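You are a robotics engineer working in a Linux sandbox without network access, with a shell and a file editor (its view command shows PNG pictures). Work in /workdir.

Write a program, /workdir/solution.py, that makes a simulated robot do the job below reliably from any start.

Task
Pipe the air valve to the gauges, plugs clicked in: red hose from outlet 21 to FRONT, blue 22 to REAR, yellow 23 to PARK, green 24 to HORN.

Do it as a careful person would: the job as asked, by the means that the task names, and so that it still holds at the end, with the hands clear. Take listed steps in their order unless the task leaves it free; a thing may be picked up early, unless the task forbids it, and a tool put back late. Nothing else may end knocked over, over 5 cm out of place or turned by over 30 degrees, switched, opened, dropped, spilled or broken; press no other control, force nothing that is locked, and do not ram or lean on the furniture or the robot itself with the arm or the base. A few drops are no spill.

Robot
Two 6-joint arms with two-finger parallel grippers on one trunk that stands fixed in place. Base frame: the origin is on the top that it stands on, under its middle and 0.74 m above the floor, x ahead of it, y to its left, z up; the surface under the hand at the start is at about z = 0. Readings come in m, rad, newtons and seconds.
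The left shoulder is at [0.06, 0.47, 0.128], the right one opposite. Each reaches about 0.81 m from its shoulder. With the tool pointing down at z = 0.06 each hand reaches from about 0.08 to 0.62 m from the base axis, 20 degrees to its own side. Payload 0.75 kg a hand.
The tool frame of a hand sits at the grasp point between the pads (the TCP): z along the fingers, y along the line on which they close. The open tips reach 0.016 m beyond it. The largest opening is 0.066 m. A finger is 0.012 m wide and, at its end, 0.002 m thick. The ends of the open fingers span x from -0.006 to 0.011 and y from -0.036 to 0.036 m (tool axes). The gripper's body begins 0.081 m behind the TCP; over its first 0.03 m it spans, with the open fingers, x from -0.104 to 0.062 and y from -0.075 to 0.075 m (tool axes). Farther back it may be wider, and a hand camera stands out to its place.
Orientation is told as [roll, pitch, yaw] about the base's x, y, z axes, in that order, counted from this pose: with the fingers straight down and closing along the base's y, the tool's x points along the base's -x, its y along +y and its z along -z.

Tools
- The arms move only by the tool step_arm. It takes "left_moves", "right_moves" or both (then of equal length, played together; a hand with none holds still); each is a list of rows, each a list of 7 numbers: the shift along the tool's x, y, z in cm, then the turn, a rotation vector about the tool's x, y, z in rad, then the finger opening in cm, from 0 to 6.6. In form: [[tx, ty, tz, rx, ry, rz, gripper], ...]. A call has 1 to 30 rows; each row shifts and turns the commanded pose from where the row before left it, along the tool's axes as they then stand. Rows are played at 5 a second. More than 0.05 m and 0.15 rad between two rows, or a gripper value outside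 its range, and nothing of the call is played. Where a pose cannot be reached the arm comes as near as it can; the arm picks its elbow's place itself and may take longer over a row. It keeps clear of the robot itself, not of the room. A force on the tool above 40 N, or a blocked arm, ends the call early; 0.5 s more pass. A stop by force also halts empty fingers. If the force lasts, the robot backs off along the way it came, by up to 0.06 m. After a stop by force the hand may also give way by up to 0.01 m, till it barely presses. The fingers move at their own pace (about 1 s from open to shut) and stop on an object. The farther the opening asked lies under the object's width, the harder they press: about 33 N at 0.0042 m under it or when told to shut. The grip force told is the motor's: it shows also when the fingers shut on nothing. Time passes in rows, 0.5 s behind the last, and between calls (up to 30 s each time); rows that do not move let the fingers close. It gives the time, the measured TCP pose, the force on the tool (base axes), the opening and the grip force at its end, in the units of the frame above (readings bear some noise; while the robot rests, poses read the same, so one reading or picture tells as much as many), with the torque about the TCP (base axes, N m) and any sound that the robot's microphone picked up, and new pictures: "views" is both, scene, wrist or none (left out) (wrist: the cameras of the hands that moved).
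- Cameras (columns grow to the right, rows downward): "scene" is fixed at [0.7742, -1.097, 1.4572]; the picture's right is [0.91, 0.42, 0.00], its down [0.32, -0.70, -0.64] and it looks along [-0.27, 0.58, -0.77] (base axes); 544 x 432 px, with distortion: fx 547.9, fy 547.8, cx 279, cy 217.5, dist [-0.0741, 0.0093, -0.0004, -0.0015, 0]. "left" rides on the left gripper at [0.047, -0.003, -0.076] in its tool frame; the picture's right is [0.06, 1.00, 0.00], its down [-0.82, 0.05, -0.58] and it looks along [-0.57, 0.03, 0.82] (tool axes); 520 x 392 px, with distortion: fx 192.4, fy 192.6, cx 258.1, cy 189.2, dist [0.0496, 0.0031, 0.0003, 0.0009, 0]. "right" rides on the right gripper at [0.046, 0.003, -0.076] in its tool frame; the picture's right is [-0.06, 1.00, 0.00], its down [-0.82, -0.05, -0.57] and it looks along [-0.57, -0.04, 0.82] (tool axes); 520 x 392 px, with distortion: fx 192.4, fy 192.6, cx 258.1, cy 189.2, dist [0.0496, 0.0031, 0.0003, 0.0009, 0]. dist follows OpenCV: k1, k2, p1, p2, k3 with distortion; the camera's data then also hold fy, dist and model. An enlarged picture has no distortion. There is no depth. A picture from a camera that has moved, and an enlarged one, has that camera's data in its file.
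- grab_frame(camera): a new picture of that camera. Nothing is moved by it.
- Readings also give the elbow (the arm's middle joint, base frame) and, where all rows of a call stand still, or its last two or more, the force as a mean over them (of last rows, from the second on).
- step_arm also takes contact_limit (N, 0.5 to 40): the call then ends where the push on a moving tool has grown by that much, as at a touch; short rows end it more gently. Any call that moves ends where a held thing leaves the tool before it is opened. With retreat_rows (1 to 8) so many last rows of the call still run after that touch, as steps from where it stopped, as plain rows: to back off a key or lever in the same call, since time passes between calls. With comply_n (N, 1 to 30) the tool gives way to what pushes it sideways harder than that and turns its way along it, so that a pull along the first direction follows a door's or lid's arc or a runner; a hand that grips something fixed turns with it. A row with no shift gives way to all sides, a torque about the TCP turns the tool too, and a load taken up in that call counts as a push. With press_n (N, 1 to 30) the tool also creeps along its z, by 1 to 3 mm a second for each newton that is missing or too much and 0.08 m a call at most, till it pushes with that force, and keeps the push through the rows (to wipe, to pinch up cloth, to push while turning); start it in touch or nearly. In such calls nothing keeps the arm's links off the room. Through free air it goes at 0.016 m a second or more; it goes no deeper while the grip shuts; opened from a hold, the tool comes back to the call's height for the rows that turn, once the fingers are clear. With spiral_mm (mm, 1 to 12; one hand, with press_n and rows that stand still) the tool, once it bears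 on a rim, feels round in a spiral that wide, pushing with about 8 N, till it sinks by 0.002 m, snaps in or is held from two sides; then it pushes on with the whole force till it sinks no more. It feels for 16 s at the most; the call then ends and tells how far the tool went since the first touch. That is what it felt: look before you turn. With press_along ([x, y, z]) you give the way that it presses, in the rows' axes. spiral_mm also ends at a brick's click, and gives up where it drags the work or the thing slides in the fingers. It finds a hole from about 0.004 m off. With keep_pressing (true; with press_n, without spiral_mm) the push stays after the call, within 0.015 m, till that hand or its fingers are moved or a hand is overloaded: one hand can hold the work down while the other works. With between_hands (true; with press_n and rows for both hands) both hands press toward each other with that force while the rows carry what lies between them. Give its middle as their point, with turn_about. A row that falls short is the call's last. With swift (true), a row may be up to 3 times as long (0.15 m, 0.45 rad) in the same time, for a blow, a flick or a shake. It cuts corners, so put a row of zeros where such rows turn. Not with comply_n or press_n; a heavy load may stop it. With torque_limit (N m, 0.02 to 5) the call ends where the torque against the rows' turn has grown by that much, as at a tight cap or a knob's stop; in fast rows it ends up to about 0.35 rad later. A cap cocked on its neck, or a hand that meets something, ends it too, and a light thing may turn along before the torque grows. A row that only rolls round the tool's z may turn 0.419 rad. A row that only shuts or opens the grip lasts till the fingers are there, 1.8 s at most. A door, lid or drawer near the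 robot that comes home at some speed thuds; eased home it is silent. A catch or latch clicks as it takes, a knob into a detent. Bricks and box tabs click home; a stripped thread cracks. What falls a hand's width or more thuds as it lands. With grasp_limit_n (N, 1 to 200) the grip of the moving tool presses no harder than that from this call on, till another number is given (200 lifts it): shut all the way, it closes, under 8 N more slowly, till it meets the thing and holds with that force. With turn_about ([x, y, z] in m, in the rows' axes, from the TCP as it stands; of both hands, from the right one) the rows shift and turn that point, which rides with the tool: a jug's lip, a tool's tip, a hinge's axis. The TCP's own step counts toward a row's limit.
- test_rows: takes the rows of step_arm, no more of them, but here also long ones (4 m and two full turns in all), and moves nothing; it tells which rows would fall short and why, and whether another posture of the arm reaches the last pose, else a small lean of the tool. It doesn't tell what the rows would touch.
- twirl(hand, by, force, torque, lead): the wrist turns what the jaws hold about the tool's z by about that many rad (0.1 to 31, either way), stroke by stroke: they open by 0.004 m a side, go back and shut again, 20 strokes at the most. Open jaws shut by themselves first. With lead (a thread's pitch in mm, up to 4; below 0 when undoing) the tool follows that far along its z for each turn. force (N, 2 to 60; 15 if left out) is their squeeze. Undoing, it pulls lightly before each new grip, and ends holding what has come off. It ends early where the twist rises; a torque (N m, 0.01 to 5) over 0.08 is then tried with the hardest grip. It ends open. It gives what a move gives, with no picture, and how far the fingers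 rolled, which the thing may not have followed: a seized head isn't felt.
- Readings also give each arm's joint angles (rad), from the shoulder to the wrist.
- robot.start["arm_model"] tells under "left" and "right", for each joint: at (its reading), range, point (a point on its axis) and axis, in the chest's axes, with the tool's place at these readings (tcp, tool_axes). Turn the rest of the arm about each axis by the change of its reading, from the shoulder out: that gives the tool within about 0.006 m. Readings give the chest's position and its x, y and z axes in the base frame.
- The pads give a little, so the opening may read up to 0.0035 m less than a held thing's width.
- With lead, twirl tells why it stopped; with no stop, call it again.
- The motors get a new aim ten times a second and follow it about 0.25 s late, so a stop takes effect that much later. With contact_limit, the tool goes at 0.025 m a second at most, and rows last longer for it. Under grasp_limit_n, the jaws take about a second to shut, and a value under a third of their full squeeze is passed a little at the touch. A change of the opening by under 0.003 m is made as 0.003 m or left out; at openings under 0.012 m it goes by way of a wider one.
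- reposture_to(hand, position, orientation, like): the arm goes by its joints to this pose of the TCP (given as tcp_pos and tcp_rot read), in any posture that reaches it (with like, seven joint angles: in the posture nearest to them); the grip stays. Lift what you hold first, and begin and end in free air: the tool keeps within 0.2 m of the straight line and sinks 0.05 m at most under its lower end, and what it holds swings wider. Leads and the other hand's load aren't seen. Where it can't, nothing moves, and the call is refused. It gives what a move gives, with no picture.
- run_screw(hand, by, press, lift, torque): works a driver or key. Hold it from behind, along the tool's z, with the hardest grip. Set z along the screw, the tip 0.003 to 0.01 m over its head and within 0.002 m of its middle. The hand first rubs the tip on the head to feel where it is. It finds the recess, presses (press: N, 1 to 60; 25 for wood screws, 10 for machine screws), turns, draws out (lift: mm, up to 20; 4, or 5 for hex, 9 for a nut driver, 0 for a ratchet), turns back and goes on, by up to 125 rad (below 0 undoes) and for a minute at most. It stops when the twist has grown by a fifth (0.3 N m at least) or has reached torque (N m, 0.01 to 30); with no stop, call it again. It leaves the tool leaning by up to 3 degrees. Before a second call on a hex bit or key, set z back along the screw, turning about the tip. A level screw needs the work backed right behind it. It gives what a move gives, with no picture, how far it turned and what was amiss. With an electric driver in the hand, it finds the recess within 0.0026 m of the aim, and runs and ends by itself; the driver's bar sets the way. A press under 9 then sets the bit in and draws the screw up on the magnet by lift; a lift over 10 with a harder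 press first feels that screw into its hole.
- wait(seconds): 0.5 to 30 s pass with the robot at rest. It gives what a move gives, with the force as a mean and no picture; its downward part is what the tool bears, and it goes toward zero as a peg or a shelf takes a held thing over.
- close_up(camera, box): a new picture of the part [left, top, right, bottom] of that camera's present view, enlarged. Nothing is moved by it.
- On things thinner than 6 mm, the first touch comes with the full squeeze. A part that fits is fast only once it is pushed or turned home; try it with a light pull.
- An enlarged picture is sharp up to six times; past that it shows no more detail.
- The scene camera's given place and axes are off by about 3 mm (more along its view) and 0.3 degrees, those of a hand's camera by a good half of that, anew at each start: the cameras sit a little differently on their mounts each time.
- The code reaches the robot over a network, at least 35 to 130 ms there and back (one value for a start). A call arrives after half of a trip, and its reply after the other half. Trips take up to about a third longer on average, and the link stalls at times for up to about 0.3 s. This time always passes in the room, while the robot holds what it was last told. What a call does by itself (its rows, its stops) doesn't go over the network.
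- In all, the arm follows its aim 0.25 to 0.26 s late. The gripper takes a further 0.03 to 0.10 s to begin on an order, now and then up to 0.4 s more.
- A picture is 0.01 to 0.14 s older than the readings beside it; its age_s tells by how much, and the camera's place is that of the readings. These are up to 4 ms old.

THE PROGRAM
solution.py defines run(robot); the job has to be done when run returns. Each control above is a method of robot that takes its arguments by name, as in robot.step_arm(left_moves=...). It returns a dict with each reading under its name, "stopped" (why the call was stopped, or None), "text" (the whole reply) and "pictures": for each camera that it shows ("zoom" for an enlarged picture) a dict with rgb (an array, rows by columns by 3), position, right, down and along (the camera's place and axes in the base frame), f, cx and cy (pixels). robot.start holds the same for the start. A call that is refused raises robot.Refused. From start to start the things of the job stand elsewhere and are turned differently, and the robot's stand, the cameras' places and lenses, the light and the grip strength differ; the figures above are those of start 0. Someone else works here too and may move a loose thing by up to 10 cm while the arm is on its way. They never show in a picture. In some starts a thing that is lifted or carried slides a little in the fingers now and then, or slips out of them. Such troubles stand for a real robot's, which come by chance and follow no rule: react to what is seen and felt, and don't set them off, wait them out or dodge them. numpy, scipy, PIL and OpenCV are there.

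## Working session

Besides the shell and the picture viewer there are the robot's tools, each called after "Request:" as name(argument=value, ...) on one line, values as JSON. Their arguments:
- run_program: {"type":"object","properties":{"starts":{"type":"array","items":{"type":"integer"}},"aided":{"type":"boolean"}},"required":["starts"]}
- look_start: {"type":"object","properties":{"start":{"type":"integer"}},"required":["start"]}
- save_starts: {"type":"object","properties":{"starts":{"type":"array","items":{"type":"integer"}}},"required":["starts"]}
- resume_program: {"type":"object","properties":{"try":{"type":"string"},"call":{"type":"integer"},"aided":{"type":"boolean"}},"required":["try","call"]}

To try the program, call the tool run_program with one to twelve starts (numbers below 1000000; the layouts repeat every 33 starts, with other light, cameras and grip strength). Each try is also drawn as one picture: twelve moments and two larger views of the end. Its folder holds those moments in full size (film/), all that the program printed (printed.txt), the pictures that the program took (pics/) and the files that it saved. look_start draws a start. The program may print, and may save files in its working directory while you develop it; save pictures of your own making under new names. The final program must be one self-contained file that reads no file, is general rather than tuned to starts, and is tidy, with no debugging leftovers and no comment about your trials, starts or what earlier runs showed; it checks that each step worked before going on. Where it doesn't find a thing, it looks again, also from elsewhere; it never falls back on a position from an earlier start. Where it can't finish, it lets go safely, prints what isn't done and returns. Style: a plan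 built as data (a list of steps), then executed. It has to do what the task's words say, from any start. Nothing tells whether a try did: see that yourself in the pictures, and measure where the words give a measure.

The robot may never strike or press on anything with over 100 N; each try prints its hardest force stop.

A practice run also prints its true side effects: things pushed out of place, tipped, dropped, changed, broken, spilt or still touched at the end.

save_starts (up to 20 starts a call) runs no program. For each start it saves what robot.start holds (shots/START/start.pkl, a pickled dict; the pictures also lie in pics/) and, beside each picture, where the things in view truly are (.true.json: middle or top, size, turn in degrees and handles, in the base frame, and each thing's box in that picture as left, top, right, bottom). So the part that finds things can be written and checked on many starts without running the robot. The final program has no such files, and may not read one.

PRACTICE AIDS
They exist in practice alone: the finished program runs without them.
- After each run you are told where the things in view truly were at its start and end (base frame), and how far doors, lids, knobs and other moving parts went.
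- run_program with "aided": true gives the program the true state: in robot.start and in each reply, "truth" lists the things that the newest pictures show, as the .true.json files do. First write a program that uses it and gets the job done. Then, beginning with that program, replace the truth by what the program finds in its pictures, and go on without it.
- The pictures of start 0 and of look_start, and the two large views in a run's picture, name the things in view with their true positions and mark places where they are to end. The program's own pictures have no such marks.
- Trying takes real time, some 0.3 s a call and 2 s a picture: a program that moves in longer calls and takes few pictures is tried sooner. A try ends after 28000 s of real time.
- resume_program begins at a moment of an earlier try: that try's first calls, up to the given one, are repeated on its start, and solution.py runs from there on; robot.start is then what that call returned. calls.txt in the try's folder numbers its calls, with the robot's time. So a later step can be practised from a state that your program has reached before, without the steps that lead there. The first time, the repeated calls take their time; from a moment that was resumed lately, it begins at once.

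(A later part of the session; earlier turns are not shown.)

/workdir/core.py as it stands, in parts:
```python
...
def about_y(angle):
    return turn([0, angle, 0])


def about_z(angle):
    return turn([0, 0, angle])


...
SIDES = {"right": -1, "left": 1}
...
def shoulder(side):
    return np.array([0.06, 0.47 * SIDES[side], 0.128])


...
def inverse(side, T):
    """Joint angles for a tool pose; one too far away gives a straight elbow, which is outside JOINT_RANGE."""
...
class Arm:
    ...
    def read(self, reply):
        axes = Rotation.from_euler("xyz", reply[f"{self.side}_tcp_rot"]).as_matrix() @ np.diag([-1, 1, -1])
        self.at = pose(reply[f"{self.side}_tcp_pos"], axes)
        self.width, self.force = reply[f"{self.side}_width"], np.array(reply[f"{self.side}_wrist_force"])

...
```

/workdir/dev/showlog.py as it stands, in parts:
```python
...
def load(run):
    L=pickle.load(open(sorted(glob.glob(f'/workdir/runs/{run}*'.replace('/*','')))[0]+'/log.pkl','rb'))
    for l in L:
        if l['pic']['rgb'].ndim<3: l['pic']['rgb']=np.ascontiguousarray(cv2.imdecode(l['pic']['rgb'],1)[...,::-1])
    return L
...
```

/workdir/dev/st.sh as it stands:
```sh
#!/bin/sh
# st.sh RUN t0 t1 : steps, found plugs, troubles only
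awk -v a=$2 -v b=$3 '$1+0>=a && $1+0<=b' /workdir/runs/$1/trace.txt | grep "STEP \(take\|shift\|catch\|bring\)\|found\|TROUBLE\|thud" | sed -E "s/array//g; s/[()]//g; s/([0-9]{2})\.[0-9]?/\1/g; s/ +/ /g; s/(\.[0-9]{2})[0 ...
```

Request:
run_program(starts=[330,331,332,335,337,338,340,343,344,349,354,357])

```text
start 330: the program ran to its end; ended at 627 s after 308 calls; force stops 0; side effects: none; picture: runs/049_start330/film.png
truly, at the start (base frame, m): red air hose middle [0.403, 0.028, 0.016]; red hose plug middle [0.418, -0.225, 0.019], turned -86.0 degrees; red hose plug middle [0.39, 0.281, 0.019], turned -85.0 degrees; blue air hose middle [0.483, 0.033, 0.016]; blue hose plug middle [0.498, -0.22, 0.019], turned -86.0 degrees; blue hose plug middle [0.47, 0.286, 0.019], turned -85.0 degrees; yellow air hose middle [0.367, -0.038, 0.016]; yellow hose plug middle [0.381, -0.291, 0.019], turned -86.0 degrees; yellow hose plug middle [0.353, 0.215, 0.019], turned -85.0 degrees; green air hose middle [0.446, -0.033, 0.016]; green hose plug middle [0.461, -0.286, 0.019], turned -86.0 degrees; green hose plug middle [0.433, 0.22, 0.019], turned -85.0 degrees; air valve test rig middle [0.26, -0.012, 0.058], turned 93.0 degrees; air valve job board middle [0.347, -0.007, 0.006], turned 93.0 degrees
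truly, at the end (base frame, m): red air hose middle [0.284, -0.049, 0.195]; red hose plug middle [0.299, -0.16, 0.07], turned 97.0 degrees; red hose plug middle [0.277, 0.064, 0.07], turned 76.0 degrees; blue air hose middle [0.276, 0.036, 0.188]; blue hose plug middle [0.296, -0.1, 0.07], turned 33.0 degrees; blue hose plug middle [0.271, 0.174, 0.07], turned 113.0 degrees; yellow air hose middle [0.268, -0.077, 0.199]; yellow hose plug middle [0.239, -0.164, 0.07], turned 80.0 degrees; yellow hose plug middle [0.28, 0.009, 0.071], turned 31.0 degrees; green air hose middle [0.258, 0.008, 0.195]; green hose plug middle [0.236, -0.104, 0.07], turned 32.0 degrees; green hose plug middle [0.274, 0.119, 0.07], turned 30.0 degrees; air valve test rig middle [0.259, -0.012, 0.058], turned 93.0 degrees
611s [inspect ] Step park did not work: a move was stopped: stopped in row 5 (left hand): the arm was blocked (upper arm on something outside); the commanded pose is now the measured one.
seated 8 real 2031

start 331: the program ran to its end; ended at 666 s after 308 calls; force stops 0; side effects: none; picture: runs/049_start331/film.png
truly, at the start (base frame, m): red air hose middle [0.388, 0.081, 0.016]; red hose plug middle [0.376, -0.173, 0.019], turned -92.0 degrees; red hose plug middle [0.401, 0.334, 0.019], turned -91.0 degrees; blue air hose middle [0.468, 0.076, 0.016]; blue hose plug middle [0.455, -0.177, 0.019], turned -92.0 degrees; blue hose plug middle [0.481, 0.33, 0.019], turned -92.0 degrees; yellow air hose middle [0.345, 0.019, 0.016]; yellow hose plug middle [0.332, -0.235, 0.019], turned -92.0 degrees; yellow hose plug middle [0.358, 0.272, 0.019], turned -91.0 degrees; green air hose middle [0.424, 0.015, 0.016]; green hose plug middle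 [0.412, -0.239, 0.019], turned -92.0 degrees; green hose plug middle [0.438, 0.268, 0.019], turned -91.0 degrees; air valve test rig middle [0.241, 0.056, 0.058], turned 87.0 degrees; air valve job board middle [0.329, 0.052, 0.006], turned 87.0 degrees
truly, at the end (base frame, m): red air hose middle [0.26, 0.015, 0.195]; red hose plug middle [0.264, -0.098, 0.07], turned 90.0 degrees; red hose plug middle [0.266, 0.128, 0.07], turned 68.0 degrees; blue air hose middle [0.26, 0.101, 0.188]; blue hose plug middle [0.267, -0.037, 0.07], turned 54.0 degrees; blue hose plug middle [0.272, 0.238, 0.07], turned 75.0 degrees; yellow air hose middle [0.242, -0.012, 0.198]; yellow hose plug middle [0.204, -0.095, 0.07], turned 132.0 degrees; yellow hose plug middle [0.263, 0.073, 0.07], turned 49.0 degrees; green air hose middle [0.239, 0.075, 0.195]; green hose plug middle [0.207, -0.034, 0.07], turned 24.0 degrees; green hose plug middle [0.269, 0.183, 0.07], turned -9.0 degrees; air valve test rig middle [0.24, 0.054, 0.058], turned 87.0 degrees
seated 8 real 2290

start 332: the program ran to its end; ended at 684 s after 322 calls; force stops 0; side effects: none; picture: runs/049_start332/film.png
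truly, at the start (base frame, m): red air hose middle [0.4, -0.052, 0.016]; red hose plug middle [0.404, -0.306, 0.019], turned -89.0 degrees; red hose plug middle [0.397, 0.201, 0.019], turned -88.0 degrees; blue air hose middle [0.48, -0.051, 0.016]; blue hose plug middle [0.484, -0.305, 0.019], turned -88.0 degrees; blue hose plug middle [0.477, 0.202, 0.019], turned -88.0 degrees; yellow air hose middle [0.36, -0.117, 0.016]; yellow hose plug middle [0.364, -0.37, 0.019], turned -89.0 degrees; yellow hose plug middle [0.358, 0.137, 0.019], turned -88.0 degrees; green air hose middle [0.44, -0.116, 0.016]; green hose plug middle [0.444, -0.369, 0.019], turned -89.0 degrees; green hose plug middle [0.438, 0.138, 0.019], turned -88.0 degrees; air valve test rig middle [0.255, -0.086, 0.058], turned 91.0 degrees; air valve job board middle [0.343, -0.085, 0.006], turned 91.0 degrees
truly, at the end (base frame, m): red air hose middle [0.277, -0.125, 0.195]; red hose plug middle [0.288, -0.237, 0.07], turned 68.0 degrees; red hose plug middle [0.275, -0.012, 0.071], turned 73.0 degrees; blue air hose middle [0.271, -0.04, 0.188]; blue hose plug middle [0.287, -0.177, 0.07], turned 58.0 degrees; blue hose plug middle [0.274, 0.097, 0.071], turned 68.0 degrees; yellow air hose middle [0.261, -0.153, 0.198]; yellow hose plug middle [0.228, -0.238, 0.07], turned 75.0 degrees; yellow hose plug middle [0.276, -0.067, 0.07], turned 26.0 degrees; green air hose middle [0.252, -0.065, 0.194]; green hose plug middle [0.227, -0.178, 0.07], turned 55.0 degrees; green hose plug middle [0.275, 0.043, 0.07], turned -6.0 degrees; air valve test rig middle [0.254, -0.088, 0.058], turned 91.0 degrees
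669s [inspect ] Step park did not work: a move was stopped: stopped in row 8 (left hand): the arm was blocked (upper arm on something outside); the commanded pose is now the measured one.
seated 8 real 2295

start 335: the program ran to its end; ended at 865 s after 388 calls; force stops 0; side effects: none; picture: runs/049_start335/film.png
truly, at the start (base frame, m): red air hose middle [0.415, -0.01, 0.016]; red hose plug middle [0.412, -0.263, 0.019], turned -90.0 degrees; red hose plug middle [0.419, 0.244, 0.019], turned -89.0 degrees; blue air hose middle [0.495, -0.011, 0.016]; blue hose plug middle [0.492, -0.265, 0.019], turned -90.0 degrees; blue hose plug middle [0.499, 0.242, 0.019], turned -89.0 degrees; yellow air hose middle [0.374, -0.073, 0.016]; yellow hose plug middle [0.371, -0.327, 0.019], turned -90.0 degrees; yellow hose plug middle [0.378, 0.18, 0.019], turned -89.0 degrees; green air hose middle [0.454, -0.075, 0.016]; green hose plug middle [0.451, -0.328, 0.019], turned -90.0 degrees; green hose plug middle [0.458, 0.179, 0.019], turned -89.0 degrees; air valve test rig middle [0.269, -0.04, 0.058], turned 89.0 degrees; air valve job board middle [0.357, -0.041, 0.006], turned 89.0 degrees
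truly, at the end (base frame, m): red air hose middle [0.286, -0.08, 0.195]; red hose plug middle [0.297, -0.192, 0.07], turned 66.0 degrees; red hose plug middle [0.291, 0.034, 0.07], turned 100.0 degrees; blue air hose middle [0.259, 0.008, 0.177]; blue hose plug middle [0.298, -0.131, 0.07], turned 32.0 degrees; blue hose plug middle [0.293, 0.144, 0.07], turned 80.0 degrees; yellow air hose middle [0.251, -0.073, 0.188]; yellow hose plug middle [0.236, -0.191, 0.071], turned 90.0 degrees; yellow hose plug middle [0.29, -0.021, 0.07], turned -6.0 degrees; green air hose middle [0.235, -0.018, 0.187]; green hose plug middle [0.238, -0.13, 0.07], turned 54.0 degrees; green hose plug middle [0.292, 0.089, 0.07], turned -6.0 degrees; air valve test rig middle [0.267, -0.041, 0.058], turned 89.0 degrees
64s [take red FRONT] Step pick_up did not work: the plug slipped out of the left hand.
668s [bring ] Step bring did not work: the plug slipped out of the right hand.
849s [inspect ] Step park did not work: a move was stopped: stopped in row 7 (left hand): the arm was blocked (upper arm on something outside); the commanded pose is now the measured one.
seated 8 real 2742

start 337: the program ran to its end; ended at 2454 s after 905 calls; force stops 0; side effects: air yellow hose a on the floor; air yellow hose b on the floor; picture: runs/049_start337/film.png
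truly, at the start (base frame, m): red air hose middle [0.408, 0.01, 0.016]; red hose plug middle [0.42, -0.243, 0.019], turned -87.0 degrees; red hose plug middle [0.398, 0.263, 0.019], turned -86.0 degrees; blue air hose middle [0.488, 0.013, 0.016]; blue hose plug middle [0.5, -0.24, 0.019], turned -86.0 degrees; blue hose plug middle [0.478, 0.267, 0.019], turned -86.0 degrees; yellow air hose middle [0.371, -0.056, 0.016]; yellow hose plug middle [0.383, -0.309, 0.019], turned -87.0 degrees; yellow hose plug middle [0.361, 0.198, 0.019], turned -86.0 degrees; green air hose middle [0.451, -0.052, 0.016]; green hose plug middle [0.462, -0.306, 0.019], turned -87.0 degrees; green hose plug middle [0.441, 0.201, 0.019], turned -86.0 degrees; air valve test rig middle [0.264, -0.028, 0.058], turned 92.0 degrees; air valve job board middle [0.352, -0.024, 0.006], turned 92.0 degrees
truly, at the end (base frame, m): red air hose middle [0.295, -0.058, 0.193]; red hose plug middle [0.302, -0.177, 0.07], turned 126.0 degrees; red hose plug middle [0.283, 0.047, 0.07], turned 96.0 degrees; blue air hose middle [0.287, 0.02, 0.189]; blue hose plug middle [0.278, 0.157, 0.07], turned 112.0 degrees; yellow air hose middle [0.589, 0.281, -0.735]; yellow hose plug middle [0.81, 0.313, -0.731], turned -134.0 degrees; yellow hose plug middle [0.523, 0.132, -0.731], turned -109.0 degrees; green air hose middle [0.447, -0.055, 0.016]; green hose plug middle [0.469, -0.307, 0.019], turned -86.0 degrees; green hose plug middle [0.417, 0.197, 0.019], turned -80.0 degrees; air valve job board middle [0.352, -0.025, 0.006], turned 92.0 degrees; air valve test rig middle [0.264, -0.029, 0.058], turned 92.0 degrees
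382s [bring ] Step bring did not work: the plug slipped out of the right hand.
491s [take yellow 23] Step rescue did not work: a move was stopped: stopped in row 2 (right hand): the held thing left the tool; the commanded pose is now the measured one.
590s [take yellow 23] Step rescue did not work: the right hand missed the yellow plug.
892s [take yellow 23] Step rescue did not work: the right hand missed the yellow plug.
1089s [take yellow 23] Step rescue did not work: the yellow plug is no longer where it was.
1166s [take yellow 23] Step rescue did not work: the yellow plug is no longer where it was.
1560s [take yellow 23 -0.2617993877991494] Step pick_up did not work: the yellow plug is no longer where it was.
1672s [take yellow 23 -0.2617993877991494] Step pick_up did not work: the yellow plug is no longer where it was.
1790s [take yellow PARK 0.2617993877991494] Step pick_up did not work: the yellow plug is no longer where it was.
1904s [take yellow 23 -0.2617993877991494] Step pick_up did not work: the yellow plug is no longer where it was.
2017s [take yellow PARK 0.2617993877991494] Step pick_up did not work: the yellow plug is no longer where it was.
2402s [find yellow ['23', 'PARK']] Step pick_up did not work: a yellow plug is out of reach.
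2448s [find yellow ['23', 'PARK']] Step pick_up did not work: a yellow plug is out of reach.
Not done: the yellow hose is not clicked into 23.
Not done: the yellow hose is not clicked into PARK.
Not done: the green hose is not clicked into 24.
Not done: the green hose is not clicked into HORN.
seated 4 real 5785

start 338: the program ran to its end; ended at 673 s after 337 calls; force stops 0; side effects: none; picture: runs/049_start338/film.png
truly, at the start (base frame, m): red air hose middle [0.378, -0.034, 0.016]; red hose plug middle [0.383, -0.287, 0.019], turned -88.0 degrees; red hose plug middle [0.375, 0.22, 0.019], turned -87.0 degrees; blue air hose middle [0.458, -0.033, 0.016]; blue hose plug middle [0.463, -0.286, 0.019], turned -88.0 degrees; blue hose plug middle [0.455, 0.221, 0.019], turned -88.0 degrees; yellow air hose middle [0.339, -0.098, 0.016]; yellow hose plug middle [0.344, -0.352, 0.019], turned -88.0 degrees; yellow hose plug middle [0.336, 0.155, 0.019], turned -88.0 degrees; green air hose middle [0.419, -0.097, 0.016]; green hose plug middle [0.424, -0.351, 0.019], turned -88.0 degrees; green hose plug middle [0.416, 0.156, 0.019], turned -88.0 degrees; air valve test rig middle [0.233, -0.068, 0.058], turned 91.0 degrees; air valve job board middle [0.321, -0.067, 0.006], turned 91.0 degrees
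truly, at the end (base frame, m): red air hose middle [0.252, -0.11, 0.195]; red hose plug middle [0.262, -0.223, 0.07], turned 68.0 degrees; red hose plug middle [0.252, 0.002, 0.07], turned 75.0 degrees; blue air hose middle [0.247, -0.026, 0.188]; blue hose plug middle [0.262, -0.163, 0.07], turned 57.0 degrees; blue hose plug middle [0.252, 0.112, 0.07], turned 75.0 degrees; yellow air hose middle [0.234, -0.138, 0.199]; yellow hose plug middle [0.202, -0.223, 0.07], turned 76.0 degrees; yellow hose plug middle [0.252, -0.053, 0.07], turned 23.0 degrees; green air hose middle [0.227, -0.051, 0.195]; green hose plug middle [0.202, -0.163, 0.07], turned 56.0 degrees; green hose plug middle [0.252, 0.057, 0.07], turned 19.0 degrees; air valve test rig middle [0.23, -0.073, 0.058], turned 90.0 degrees
193s [take blue REAR] Step pick_up did not work: the plug slipped out of the right hand.
194s [retreat ] Step retreat did not work: the plug slipped out of the left hand.
seated 8 real 2272

start 340: the program ran to its end; ended at 913 s after 405 calls; force stops 0; side effects: none; picture: runs/049_start340/film.png
truly, at the start (base frame, m): red air hose middle [0.382, 0.184, 0.016]; red hose plug middle [0.379, -0.07, 0.019], turned -90.0 degrees; red hose plug middle [0.387, 0.437, 0.019], turned -89.0 degrees; blue air hose middle [0.462, 0.182, 0.016]; blue hose plug middle [0.459, -0.071, 0.019], turned -90.0 degrees; blue hose plug middle [0.467, 0.436, 0.019], turned -89.0 degrees; yellow air hose middle [0.341, 0.12, 0.016]; yellow hose plug middle [0.338, -0.133, 0.019], turned -90.0 degrees; yellow hose plug middle [0.346, 0.374, 0.019], turned -89.0 degrees; green air hose middle [0.421, 0.119, 0.016]; green hose plug middle [0.418, -0.134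, 0.019], turned -90.0 degrees; green hose plug middle [0.426, 0.372, 0.019], turned -89.0 degrees; air valve test rig middle [0.237, 0.154, 0.058], turned 89.0 degrees; air valve job board middle [0.325, 0.153, 0.006], turned 89.0 degrees
truly, at the end (base frame, m): red air hose middle [0.26, 0.115, 0.195]; red hose plug middle [0.266, 0.003, 0.07], turned 68.0 degrees; red hose plug middle [0.259, 0.228, 0.07], turned 74.0 degrees; blue air hose middle [0.253, 0.201, 0.188]; blue hose plug middle [0.267, 0.063, 0.07], turned 56.0 degrees; blue hose plug middle [0.261, 0.338, 0.07], turned 87.0 degrees; yellow air hose middle [0.228, 0.119, 0.19]; yellow hose plug middle [0.206, 0.003, 0.07], turned 91.0 degrees; yellow hose plug middle [0.259, 0.173, 0.07], turned -33.0 degrees; green air hose middle [0.232, 0.175, 0.195]; green hose plug middle [0.207, 0.064, 0.07], turned 54.0 degrees; green hose plug middle [0.26, 0.283, 0.071], turned 24.0 degrees; air valve test rig middle [0.236, 0.153, 0.058], turned 89.0 degrees; air valve job board middle [0.324, 0.152, 0.006], turned 89.0 degrees
897s [inspect ] Step park did not work: a move was stopped: stopped in row 9 (left hand): the arm was blocked (upper arm on something outside); the commanded pose is now the measured one.
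seated 8 real 2768

start 343: the program ran to its end; ended at 776 s after 356 calls; force stops 0; side effects: none; picture: runs/049_start343/film.png
truly, at the start (base frame, m): red air hose middle [0.398, 0.172, 0.016]; red hose plug middle [0.368, -0.08, 0.019], turned -96.0 degrees; red hose plug middle [0.429, 0.424, 0.019], turned -95.0 degrees; blue air hose middle [0.477, 0.163, 0.016]; blue hose plug middle [0.448, -0.089, 0.019], turned -96.0 degrees; yellow air hose middle [0.351, 0.113, 0.016]; yellow hose plug middle [0.321, -0.138, 0.019], turned -96.0 degrees; yellow hose plug middle [0.381, 0.365, 0.019], turned -95.0 degrees; green air hose middle [0.43, 0.104, 0.016]; green hose plug middle [0.4, -0.148, 0.019], turned -96.0 degrees; green hose plug middle [0.461, 0.355, 0.019], turned -95.0 degrees; air valve test rig middle [0.25, 0.158, 0.058], turned 83.0 degrees; air valve job board middle [0.337, 0.147, 0.006], turned 83.0 degrees
truly, at the end (base frame, m): red air hose middle [0.266, 0.117, 0.195]; red hose plug middle [0.263, 0.004, 0.07], turned 60.0 degrees; red hose plug middle [0.28, 0.229, 0.07], turned 67.0 degrees; blue air hose middle [0.273, 0.202, 0.188]; blue hose plug middle [0.27, 0.064, 0.07], turned 23.0 degrees; blue hose plug middle [0.293, 0.338, 0.07], turned 74.0 degrees; yellow air hose middle [0.245, 0.094, 0.198]; yellow hose plug middle [0.203, 0.011, 0.07], turned 69.0 degrees; yellow hose plug middle [0.273, 0.175, 0.07], turned -10.0 degrees; green air hose middle [0.25, 0.178, 0.195]; green hose plug middle [0.21, 0.071, 0.07], turned 19.0 degrees; green hose plug middle [0.286, 0.284, 0.07], turned 17.0 degrees; air valve test rig middle [0.249, 0.157, 0.058], turned 83.0 degrees; air valve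 job board middle [0.337, 0.147, 0.006], turned 83.0 degrees
seated 8 real 2438

start 344: the program ran to its end; ended at 731 s after 350 calls; force stops 0; side effects: none; picture: runs/049_start344/film.png
truly, at the start (base frame, m): red air hose middle [0.385, 0.145, 0.016]; red hose plug middle [0.374, -0.109, 0.019], turned -92.0 degrees; red hose plug middle [0.397, 0.398, 0.019], turned -91.0 degrees; blue air hose middle [0.465, 0.141, 0.016]; blue hose plug middle [0.454, -0.112, 0.019], turned -92.0 degrees; blue hose plug middle [0.477, 0.394, 0.019], turned -91.0 degrees; yellow air hose middle [0.342, 0.083, 0.016]; yellow hose plug middle [0.331, -0.171, 0.019], turned -92.0 degrees; yellow hose plug middle [0.354, 0.336, 0.019], turned -91.0 degrees; green air hose middle [0.422, 0.079, 0.016]; green hose plug middle [0.411, -0.174, 0.019], turned -92.0 degrees; green hose plug middle [0.434, 0.332, 0.019], turned -91.0 degrees; air valve test rig middle [0.238, 0.119, 0.058], turned 87.0 degrees; air valve job board middle [0.326, 0.115, 0.006], turned 87.0 degrees
truly, at the end (base frame, m): red air hose middle [0.258, 0.079, 0.195]; red hose plug middle [0.262, -0.033, 0.07], turned 63.0 degrees; red hose plug middle [0.262, 0.192, 0.07], turned 72.0 degrees; blue air hose middle [0.259, 0.164, 0.188]; blue hose plug middle [0.264, 0.027, 0.07], turned -4.0 degrees; blue hose plug middle [0.268, 0.302, 0.07], turned 90.0 degrees; yellow air hose middle [0.239, 0.052, 0.199]; yellow hose plug middle [0.202, -0.031, 0.07], turned 73.0 degrees; yellow hose plug middle [0.26, 0.137, 0.071], turned 23.0 degrees; green air hose middle [0.238, 0.137, 0.195]; green hose plug middle [0.204, 0.029, 0.07], turned -8.0 degrees; green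 hose plug middle [0.265, 0.247, 0.07], turned 22.0 degrees; air valve test rig middle [0.237, 0.118, 0.058], turned 87.0 degrees; air valve job board middle [0.325, 0.115, 0.006], turned 87.0 degrees
seated 8 real 2421

start 349: the program ran to its end; ended at 647 s after 308 calls; force stops 0; side effects: none; picture: runs/049_start349/film.png
truly, at the start (base frame, m): red air hose middle [0.433, -0.003, 0.016]; red hose plug middle [0.432, -0.257, 0.019], turned -90.0 degrees; red hose plug middle [0.435, 0.25, 0.019], turned -89.0 degrees; blue air hose middle [0.513, -0.004, 0.016]; blue hose plug middle [0.512, -0.257, 0.019], turned -89.0 degrees; blue hose plug middle [0.515, 0.25, 0.019], turned -89.0 degrees; yellow air hose middle [0.392, -0.067, 0.016]; yellow hose plug middle [0.392, -0.321, 0.019], turned -90.0 degrees; yellow hose plug middle [0.394, 0.186, 0.019], turned -89.0 degrees; green air hose middle [0.472, -0.068, 0.016]; green hose plug middle [0.472, -0.321, 0.019], turned -90.0 degrees; green hose plug middle [0.474, 0.186, 0.019], turned -89.0 degrees; air valve test rig middle [0.287, -0.035, 0.058], turned 90.0 degrees; air valve job board middle [0.375, -0.035, 0.006], turned 90.0 degrees
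truly, at the end (base frame, m): red air hose middle [0.306, -0.075, 0.194]; red hose plug middle [0.316, -0.187, 0.07], turned 125.0 degrees; red hose plug middle [0.308, 0.038, 0.07], turned 61.0 degrees; blue air hose middle [0.302, 0.012, 0.188]; blue hose plug middle [0.317, -0.127, 0.07], turned 57.0 degrees; blue hose plug middle [0.31, 0.148, 0.07], turned 51.0 degrees; yellow air hose middle [0.288, -0.101, 0.199]; yellow hose plug middle [0.256, -0.186, 0.071], turned 109.0 degrees; yellow hose plug middle [0.308, -0.017, 0.07], turned 24.0 degrees; green air hose middle [0.282, -0.013, 0.194]; green hose plug middle [0.257, -0.126, 0.07], turned 55.0 degrees; green hose plug middle [0.309, 0.093, 0.07], turned -7.0 degrees; air valve test rig middle [0.286, -0.037, 0.058], turned 89.0 degrees
seated 8 real 2145

start 354: the program ran to its end; ended at 824 s after 381 calls; force stops 0; side effects: none; picture: runs/049_start354/film.png
truly, at the start (base frame, m): red air hose middle [0.412, 0.156, 0.016]; red hose plug middle [0.394, -0.097, 0.019], turned -94.0 degrees; red hose plug middle [0.432, 0.409, 0.019], turned -93.0 degrees; blue air hose middle [0.492, 0.15, 0.016]; blue hose plug middle [0.474, -0.103, 0.019], turned -93.0 degrees; blue hose plug middle [0.512, 0.403, 0.019], turned -93.0 degrees; yellow air hose middle [0.367, 0.095, 0.016]; yellow hose plug middle [0.349, -0.158, 0.019], turned -94.0 degrees; yellow hose plug middle [0.387, 0.348, 0.019], turned -93.0 degrees; green air hose middle [0.447, 0.089, 0.016]; green hose plug middle [0.429, -0.164, 0.019], turned -94.0 degrees; green hose plug middle [0.467, 0.342, 0.019], turned -93.0 degrees; air valve test rig middle [0.265, 0.135, 0.058], turned 86.0 degrees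; air valve job board middle [0.353, 0.128, 0.006], turned 86.0 degrees
truly, at the end (base frame, m): red air hose middle [0.281, 0.093, 0.195]; red hose plug middle [0.283, -0.019, 0.071], turned 119.0 degrees; red hose plug middle [0.291, 0.206, 0.07], turned 69.0 degrees; blue air hose middle [0.284, 0.179, 0.188]; blue hose plug middle [0.287, 0.041, 0.07], turned 51.0 degrees; blue hose plug middle [0.3, 0.316, 0.07], turned 84.0 degrees; yellow air hose middle [0.262, 0.067, 0.198]; yellow hose plug middle [0.223, -0.014, 0.07], turned 131.0 degrees; yellow hose plug middle [0.286, 0.151, 0.07], turned 23.0 degrees; green air hose middle [0.262, 0.154, 0.195]; green hose plug middle [0.228, 0.046, 0.07], turned 51.0 degrees; green hose plug middle [0.295, 0.261, 0.07], turned 24.0 degrees; air valve test rig middle [0.263, 0.133, 0.058], turned 85.0 degrees; air valve job board middle [0.352, 0.128, 0.006], turned 86.0 degrees
seated 8 real 2511

start 357: the program ran to its end; ended at 862 s after 415 calls; force stops 0; side effects: none; picture: runs/049_start357/film.png
truly, at the start (base frame, m): red air hose middle [0.419, 0.119, 0.016]; red hose plug middle [0.438, -0.134, 0.019], turned -85.0 degrees; red hose plug middle [0.402, 0.372, 0.019], turned -84.0 degrees; blue air hose middle [0.499, 0.125, 0.016]; blue hose plug middle [0.518, -0.128, 0.019], turned -85.0 degrees; blue hose plug middle [0.481, 0.378, 0.019], turned -85.0 degrees; yellow air hose middle [0.384, 0.053, 0.016]; yellow hose plug middle [0.402, -0.2, 0.019], turned -85.0 degrees; yellow hose plug middle [0.366, 0.305, 0.019], turned -84.0 degrees; green air hose middle [0.463, 0.058, 0.016]; green hose plug middle [0.482, -0.195, 0.019], turned -85.0 degrees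; green hose plug middle [0.446, 0.311, 0.019], turned -84.0 degrees; air valve test rig middle [0.276, 0.077, 0.058], turned 94.0 degrees; air valve job board middle [0.364, 0.083, 0.006], turned 94.0 degrees
truly, at the end (base frame, m): red air hose middle [0.3, 0.04, 0.194]; red hose plug middle [0.318, -0.071, 0.07], turned 128.0 degrees; red hose plug middle [0.292, 0.153, 0.07], turned 73.0 degrees; blue air hose middle [0.29, 0.125, 0.188]; blue hose plug middle [0.314, -0.011, 0.07], turned 61.0 degrees; blue hose plug middle [0.285, 0.262, 0.07], turned 79.0 degrees; yellow air hose middle [0.284, 0.011, 0.198]; yellow hose plug middle [0.258, -0.075, 0.07], turned 79.0 degrees; yellow hose plug middle [0.296, 0.098, 0.07], turned 27.0 degrees; green air hose middle [0.273, 0.097, 0.195]; green hose plug middle [0.254, -0.015, 0.07], turned 59.0 degrees; green hose plug middle [0.289, 0.208, 0.07], turned 26.0 degrees; air valve test rig middle [0.276, 0.076, 0.058], turned 94.0 degrees
691s [take green HORN] Step pick_up did not work: the plug slipped out of the left hand.
seated 8 real 2581
```

```bash
cd /workdir
python - <<'E'
import pickle, numpy as np, glob
exec(open('core.py').read())
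np.set_printoptions(precision=3, suppress=True, linewidth=200)
for f in sorted(glob.glob('runs/049_*/state.pkl')):
    st=pickle.load(open(f,'rb')); ks=sorted(x for x in st if x!='pictures')
    out=[]
    for side in SIDES:
        L=[(inverse(side,st[k]['arms'][side]['aim']),st[k]['step']) for k in ks if not st[k]['step'].startswith('inspect') and st[k]['arms'][side]['aim'] is not None]
        q,s=min(L,key=lambda t:t[0][1]); out.append(f'{side} min lift {q[1]:.2f} swing {q[0]:.2f} [{s}]')
    print(f[5:17],out)
E
grep -h "blocked" runs/04[5-9]*/trace.txt | cut -c1-200; tail -5 runs/049_start330/calls.txt | cut -c1-300
```

```text
049_start330 ['right min lift -0.57 swing 1.18 [retreat ]', 'left min lift -0.56 swing -1.22 [retreat ]']
049_start331 ['right min lift -0.21 swing 0.68 [enter 23]', 'left min lift -0.19 swing -0.09 [bring ]']
049_start332 ['right min lift -0.57 swing 1.19 [retreat ]', 'left min lift -0.57 swing -1.23 [lay_down ]']
049_start335 ['right min lift -0.56 swing 1.21 [retreat ]', 'left min lift -0.56 swing -1.23 [retreat ]']
049_start337 ["right min lift -0.38 swing 0.02 [find yellow ['23', 'PARK']]", "left min lift -0.49 swing -0.36 [find yellow ['23', 'PARK']]"]
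049_start338 ['right min lift -0.46 swing 1.85 [bring ]', 'left min lift -0.21 swing -0.53 [enter 22]']
049_start340 ['right min lift -0.42 swing 1.25 [retreat ]', 'left min lift -0.57 swing -1.05 [lay_down ]']
049_start343 ['right min lift -0.02 swing 1.02 [enter 23]', 'left min lift -0.04 swing -0.67 [survey ]']
049_start344 ['right min lift -0.07 swing 0.89 [enter 23]', 'left min lift -0.17 swing 0.20 [bring ]']
049_start349 ['right min lift -0.32 swing 1.61 [bring ]', 'left min lift -0.07 swing -0.34 [enter REAR]']
049_start354 ['right min lift -0.01 swing 0.81 [enter 23]', 'left min lift -0.09 swing 0.20 [enter 22]']
049_start357 ['right min lift 0.00 swing 0.85 [survey ]', 'left min lift -0.25 swing 0.05 [enter 22]']
611   !! call 297 stopped in row 5 (left hand): the arm was blocked (upper arm on something outside); the commanded pose is now the measured one ['the left upper arm leant on something, up to 37 N', '
611 TROUBLE a move was stopped: stopped in row 5 (left hand): the arm was blocked (upper arm on something outside); the commanded pose is now the measured one
669   !! call 311 stopped in row 8 (left hand): the arm was blocked (upper arm on something outside); the commanded pose is now the measured one ['the left upper arm leant on something, up to 29 N']
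669 TROUBLE a move was stopped: stopped in row 8 (left hand): the arm was blocked (upper arm on something outside); the commanded pose is now the measured one
849   !! call 377 stopped in row 7 (left hand): the arm was blocked (upper arm on something outside); the commanded pose is now the measured one ['the left upper arm leant on something, up to 38 N', '
849 TROUBLE a move was stopped: stopped in row 7 (left hand): the arm was blocked (upper arm on something outside); the commanded pose is now the measured one
897   !! call 394 stopped in row 9 (left hand): the arm was blocked (upper arm on something outside); the commanded pose is now the measured one ['the left upper arm leant on something, up to 36 N']
897 TROUBLE a move was stopped: stopped in row 9 (left hand): the arm was blocked (upper arm on something outside); the commanded pose is now the measured one
304 621.1 s step_arm
305 621.2 s close_up
306 621.3 s close_up
307 627.4 s step_arm
308 627.4 s close_up
```

```bash
cd /workdir; dev/st.sh 049_start337 330 2500 | head -90
```

```text
342 found {'23': [ 104, -299, -34], [ 0., -1., -0.], 'PARK': [122 , 258, -47], [0. , 1. , 0.1]}
342 STEP take yellow 23
357 STEP take yellow PARK
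380 STEP bring
382 !! stopped in row 6 right hand: the held thing left the tool; the commanded pose is now the measured one ['heard: thud']
382 TROUBLE the plug slipped out of the right hand
386 STEP catch left
451 STEP take yellow 23
491 TROUBLE a move was stopped: stopped in row 2 right hand: the held thing left the tool; the commanded pose is now the measured one
494 STEP catch left
560 STEP take yellow 23
590 TROUBLE the right hand missed the yellow plug
594 STEP catch left
868 STEP take yellow 23
892 TROUBLE the right hand missed the yellow plug
896 STEP catch left
1083 STEP take yellow 23
1089 TROUBLE the yellow plug is no longer where it was
1094 STEP catch left
1158 STEP take yellow 23
1166 TROUBLE the yellow plug is no longer where it was
1170 STEP catch left
1557 found {'23': [142 , 97, -63], [-0.9, -0.5, -0.1], 'PARK': [ 61, 102, -39], [1. , 0. , 0.2]}
1557 STEP take yellow 23 -0.26
1560 TROUBLE the yellow plug is no longer where it was
1669 found {'23': [142, 85, -71 ], [-0.9, -0.5, -0.1], 'PARK': [ 26, 110, -38], [-1. , 0. , -0.1]}
1669 STEP take yellow 23 -0.26
1672 TROUBLE the yellow plug is no longer where it was
1786 found {'PARK': [141, 81, -73], [-0.9, -0.5, -0.1]}
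1786 STEP take yellow PARK 0.26
1790 TROUBLE the yellow plug is no longer where it was
1900 found {'23': [141, 80, -74], [-0.9, -0.5, -0. ], 'PARK': [ 63, 90, -52], [1. , 0. , 0.2]}
1900 STEP take yellow 23 -0.26
1904 TROUBLE the yellow plug is no longer where it was
2012 found {'23': [ 63, 77, -67], [1. , 0. , 0.1], 'PARK': [141, 84, -72 ], [-0.9, -0.5, -0.1]}
2012 STEP take yellow PARK 0.26
2017 TROUBLE the yellow plug is no longer where it was
2135 found {'PARK': [162, 58, -42 ], [-0.9, -0.5, -0.1]}
2135 STEP take yellow PARK 0.26
2160 STEP shift left
2240 found {'PARK': [135, 244, -41], [-0.8, 0.6, -0. ]}
2240 STEP take yellow PARK 0.26
2260 STEP shift left
2322 found {'PARK': [159, 215, -45], [-1. , 0.2, -0.1]}
2322 STEP take yellow PARK 0.26
2345 STEP shift left
2356 !! ['heard: thud']
2358 !! ['heard: thud']
2402 found {'23': [ 61, -67, 18], [-0.1, -0.3, 0.9], 'PARK': [ 26, 101, -49], [-1. , 0. , -0.1]}
2402 TROUBLE a yellow plug is out of reach
2448 found {'PARK': [ 61, 80, -64], [ 1. , -0. , 0.1]}
2448 TROUBLE a yellow plug is out of reach
```

```bash
cd /workdir; cat > dev/elbow.py <<'E'
import pickle, numpy as np, glob, sys
exec(open('/workdir/core.py').read())
np.set_printoptions(precision=3, suppress=True, linewidth=200)
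def corner(side,T):
    q=inverse(side,T); return shoulder(side)+about_z(q[0])@about_y(q[1])@[0,0,0.3]
for f in sorted(glob.glob('/workdir/runs/'+sys.argv[1]+'*/state.pkl')):
    st=pickle.load(open(f,'rb')); ks=sorted(x for x in st if x!='pictures')
    out=[]
    for side in SIDES:
        L=[(corner(side,st[k]['arms'][side]['aim']),st[k]['step'],k) for k in ks if st[k]['arms'][side]['aim'] is not None]
        L=[l for l in L if l[1].split()[0] not in ('retreat','lay_down')]
        c,s,k=max(L,key=lambda t:t[0][1]*SIDES[side]); c2,s2,_=min(L,key=lambda t:t[0][0])
        out.append(f'{side[0]} y {c[1]:.3f} [{s[:12]} {k}/{ks[-1]}] x {c2[0]:.3f} [{s2[:10]}]')
    print(f[14:26],*out, 'rig y', st[ks[-1]]['rig'][1,3].round(2))
E
python dev/elbow.py 04[5789]; python - <<'E'
import pickle
exec(open('/workdir/core.py').read())
for r,c in (('330',297),('332',311),('335',377),('340',394)):
    st=pickle.load(open(f'/workdir/runs/049_start{r}/state.pkl','rb'))
    for k in (c-3,c,c+1):
        if k in st:
            q=inverse('left',st[k]['arms']['left']['aim']); print(r,k,st[k]['step'],(shoulder('left')+about_z(q[0])@about_y(q[1])@[0,0,0.3]).round(3))
E
```

```text
045_start100 r y -0.504 [enter 23 199/334] x 0.015 [enter 23] l y 0.547 [inspect  331/334] x 0.000 [enter REAR] rig y 0.06
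045_start102 r y -0.527 [find yellow  293/819] x -0.067 [find yello] l y 0.510 [find yellow  301/819] x -0.082 [find yello] rig y 0.04
045_start105 r y -0.533 [inspect  306/309] x 0.005 [enter 23] l y 0.517 [inspect  306/309] x -0.004 [enter REAR] rig y 0.0
045_start108 r y -0.606 [bring  663/714] x -0.054 [enter 23] l y 0.509 [enter REAR 215/714] x -0.014 [enter REAR] rig y -0.06
045_start110 r y -0.555 [inspect  511/514] x -0.030 [enter 23] l y 0.521 [survey  397/514] x -0.005 [enter REAR] rig y -0.01
045_start111 r y -0.528 [inspect  414/417] x -0.001 [enter 23] l y 0.514 [inspect  414/417] x 0.012 [enter 22] rig y 0.01
045_start114 r y -0.629 [bring  254/302] x -0.022 [inspect ] l y 0.508 [enter 22 108/302] x 0.007 [enter REAR] rig y -0.08
045_start115 r y -0.599 [bring  279/327] x -0.021 [enter 23] l y 0.479 [enter REAR 126/327] x 0.043 [enter REAR] rig y -0.07
047_start116 r y -0.574 [bring  382/434] x -0.003 [enter 23] l y 0.511 [enter 22 176/434] x -0.026 [enter REAR] rig y -0.03
047_start117 r y -0.504 [inspect  307/310] x 0.016 [enter 23] l y 0.537 [inspect  307/310] x -0.001 [enter 22] rig y 0.04
047_start119 r y -0.492 [inspect  294/297] x 0.033 [enter 23] l y 0.546 [inspect  294/297] x -0.016 [enter REAR] rig y 0.05
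047_start120 r y -0.569 [bring  305/353] x -0.026 [catch righ] l y 0.503 [enter 22 109/353] x -0.008 [enter 22] rig y -0.03
047_start121 r y -0.581 [bring  277/325] x -0.008 [enter 23] l y 0.505 [enter 22 108/325] x -0.016 [enter 22] rig y -0.04
047_start122 r y -0.482 [enter 21 322/526] x 0.029 [enter 21] l y 0.501 [catch left 304/526] x 0.014 [catch left] rig y 0.01
047_start124 r y -0.550 [bring  265/314] x 0.015 [inspect ] l y 0.498 [inspect  311/314] x -0.005 [enter 22] rig y -0.02
047_start125 r y -0.514 [inspect  299/302] x 0.025 [enter 23] l y 0.511 [inspect  299/302] x 0.014 [enter 22] rig y 0.02
048_start127 r y -0.556 [inspect  300/303] x -0.036 [enter 23] l y 0.471 [enter REAR 126/303] x 0.058 [enter REAR] rig y -0.04
048_start128 r y -0.543 [bring  358/405] x -0.057 [find yello] l y 0.506 [find yellow  200/405] x -0.065 [find yello] rig y -0.02
048_start129 r y -0.604 [bring  318/366] x 0.005 [inspect ] l y 0.524 [enter 22 170/366] x -0.033 [enter REAR] rig y -0.04
048_start130 r y -0.520 [inspect  295/298] x 0.002 [enter 23] l y 0.526 [inspect  295/298] x 0.001 [enter 22] rig y 0.02
048_start131 r y -0.570 [bring  302/351] x -0.000 [inspect ] l y 0.476 [enter REAR 130/351] x 0.045 [enter REAR] rig y -0.05
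048_start155 r y -0.530 [inspect  298/301] x 0.009 [enter 23] l y 0.518 [inspect  298/301] x -0.002 [enter REAR] rig y 0.01
048_start201 r y -0.504 [inspect  371/374] x 0.018 [enter 23] l y 0.539 [inspect  371/374] x 0.000 [bring ] rig y 0.04
048_start202 r y -0.646 [bring  443/490] x -0.025 [inspect ] l y 0.509 [enter 22 110/490] x 0.009 [enter REAR] rig y -0.09
048_start204 r y -0.533 [inspect  300/303] x -0.002 [enter 23] l y 0.515 [inspect  300/303] x -0.003 [enter 22] rig y 0.0
048_start210 r y -0.530 [inspect  328/331] x -0.001 [enter 23] l y 0.516 [inspect  328/331] x 0.007 [enter REAR] rig y 0.01
048_start214 r y -0.599 [bring  280/329] x -0.019 [enter 23] l y 0.480 [enter 22 107/329] x 0.041 [enter 22] rig y -0.07
048_start219 r y -0.561 [inspect  300/303] x -0.019 [enter 23] l y 0.498 [enter 22 108/303] x -0.004 [enter 22] rig y -0.04
049_start330 r y -0.621 [inspect  307/307] x 0.004 [inspect ] l y 0.621 [inspect  307/307] x -0.005 [enter 22] rig y -0.01
049_start331 r y -0.621 [inspect  307/307] x 0.004 [inspect ] l y 0.621 [inspect  307/307] x 0.004 [bring ] rig y 0.06
049_start332 r y -0.624 [bring  263/321] x -0.028 [inspect ] l y 0.621 [inspect  321/321] x 0.004 [inspect ] rig y -0.09
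049_start335 r y -0.621 [inspect  387/387] x -0.002 [enter 23] l y 0.621 [inspect  387/387] x 0.004 [inspect ] rig y -0.04
049_start337 r y -0.553 [bring  110/904] x -0.051 [find yello] l y 0.519 [find yellow  497/904] x -0.073 [find yello] rig y -0.03
049_start338 r y -0.621 [inspect  336/336] x -0.036 [enter 23] l y 0.621 [inspect  336/336] x 0.004 [inspect ] rig y -0.07
049_start340 r y -0.621 [inspect  404/404] x 0.004 [inspect ] l y 0.621 [inspect  404/404] x -0.068 [inspect ] rig y 0.16
049_start343 r y -0.621 [inspect  355/355] x 0.004 [inspect ] l y 0.621 [inspect  355/355] x -0.064 [inspect ] rig y 0.16
049_start344 r y -0.621 [inspect  349/349] x 0.004 [inspect ] l y 0.621 [inspect  349/349] x -0.042 [inspect ] rig y 0.13
049_start349 r y -0.621 [inspect  307/307] x 0.004 [inspect ] l y 0.621 [inspect  307/307] x 0.004 [inspect ] rig y -0.04
049_start354 r y -0.621 [inspect  380/380] x 0.004 [inspect ] l y 0.621 [inspect  380/380] x -0.040 [inspect ] rig y 0.13
049_start357 r y -0.621 [inspect  414/414] x 0.004 [inspect ] l y 0.621 [inspect  414/414] x -0.014 [enter 22] rig y 0.08
330 294 inspect  [0.041 0.504 0.426]
330 297 retreat  [0.005 0.62  0.382]
330 298 retreat  [0.005 0.62  0.382]
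332 308 inspect  [0.075 0.436 0.426]
332 311 retreat  [0.006 0.623 0.38 ]
332 312 retreat  [0.006 0.623 0.38 ]
335 374 inspect  [0.059 0.471 0.428]
335 377 retreat  [0.006 0.62  0.382]
335 378 retreat  [0.006 0.62  0.382]
340 391 inspect  [-0.068  0.561  0.384]
340 394 retreat  [-0.02   0.612  0.38 ]
340 395 retreat  [-0.02   0.612  0.38 ]
```

```bash
cd /workdir; grep -c "leant" runs/04[5-9]*/trace.txt | grep -v ":0"; python - <<'E'
import json, numpy as np, cv2, glob, pickle
c=json.load(open('start0/pics/000_scene.json')); print({k:v for k,v in c.items() if k in('position','f','cx','cy')})
def ground(c,u,v,z=0):
    K=np.array([[c['f'],0,c['cx']],[0,c.get('fy',c['f']),c['cy']],[0,0,1]])
    x,y=cv2.undistortPoints(np.array([[[u,v]]],float),K,np.array(c['dist']))[0,0]
    r=x*np.array(c['right'])+y*np.array(c['down'])+np.array(c['along']); p=np.array(c['position']); return (p+r*(z-p[2])/r[2]).round(3)
for n,(u,v,z) in dict(backleft=(230,78,0),backright=(53,292,0),frontleft=(410,128,0),frontright=(293,398,0),skirting=(540,303,-0.74),sk2=(420,267,-0.74)).items(): print(n,ground(c,u,v,z))
ims=[cv2.resize(cv2.imread(f),(272,216),interpolation=cv2.INTER_AREA) for f in sorted(glob.glob('shots/*/pics/*scene.png'))[:24]]
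print(len(ims)); cv2.imwrite('view/a.png',np.vstack([np.hstack(ims[i:i+6]) for i in range(0,24,6)]))
E
```

```text
runs/049_start330/trace.txt:2
runs/049_start332/trace.txt:1
runs/049_start335/trace.txt:1
runs/049_start338/trace.txt:1
runs/049_start340/trace.txt:2
runs/049_start343/trace.txt:1
{'position': [0.7742, -1.097, 1.4572], 'f': 547.9, 'cx': 279.0, 'cy': 217.5}
backleft [-0.261  0.626  0.   ]
backright [-0.247 -0.578  0.   ]
frontleft [0.55 0.64 0.  ]
frontright [ 0.572 -0.569  0.   ]
skirting [ 1.343  0.592 -0.74 ]
sk2 [ 0.766  0.555 -0.74 ]
24
```

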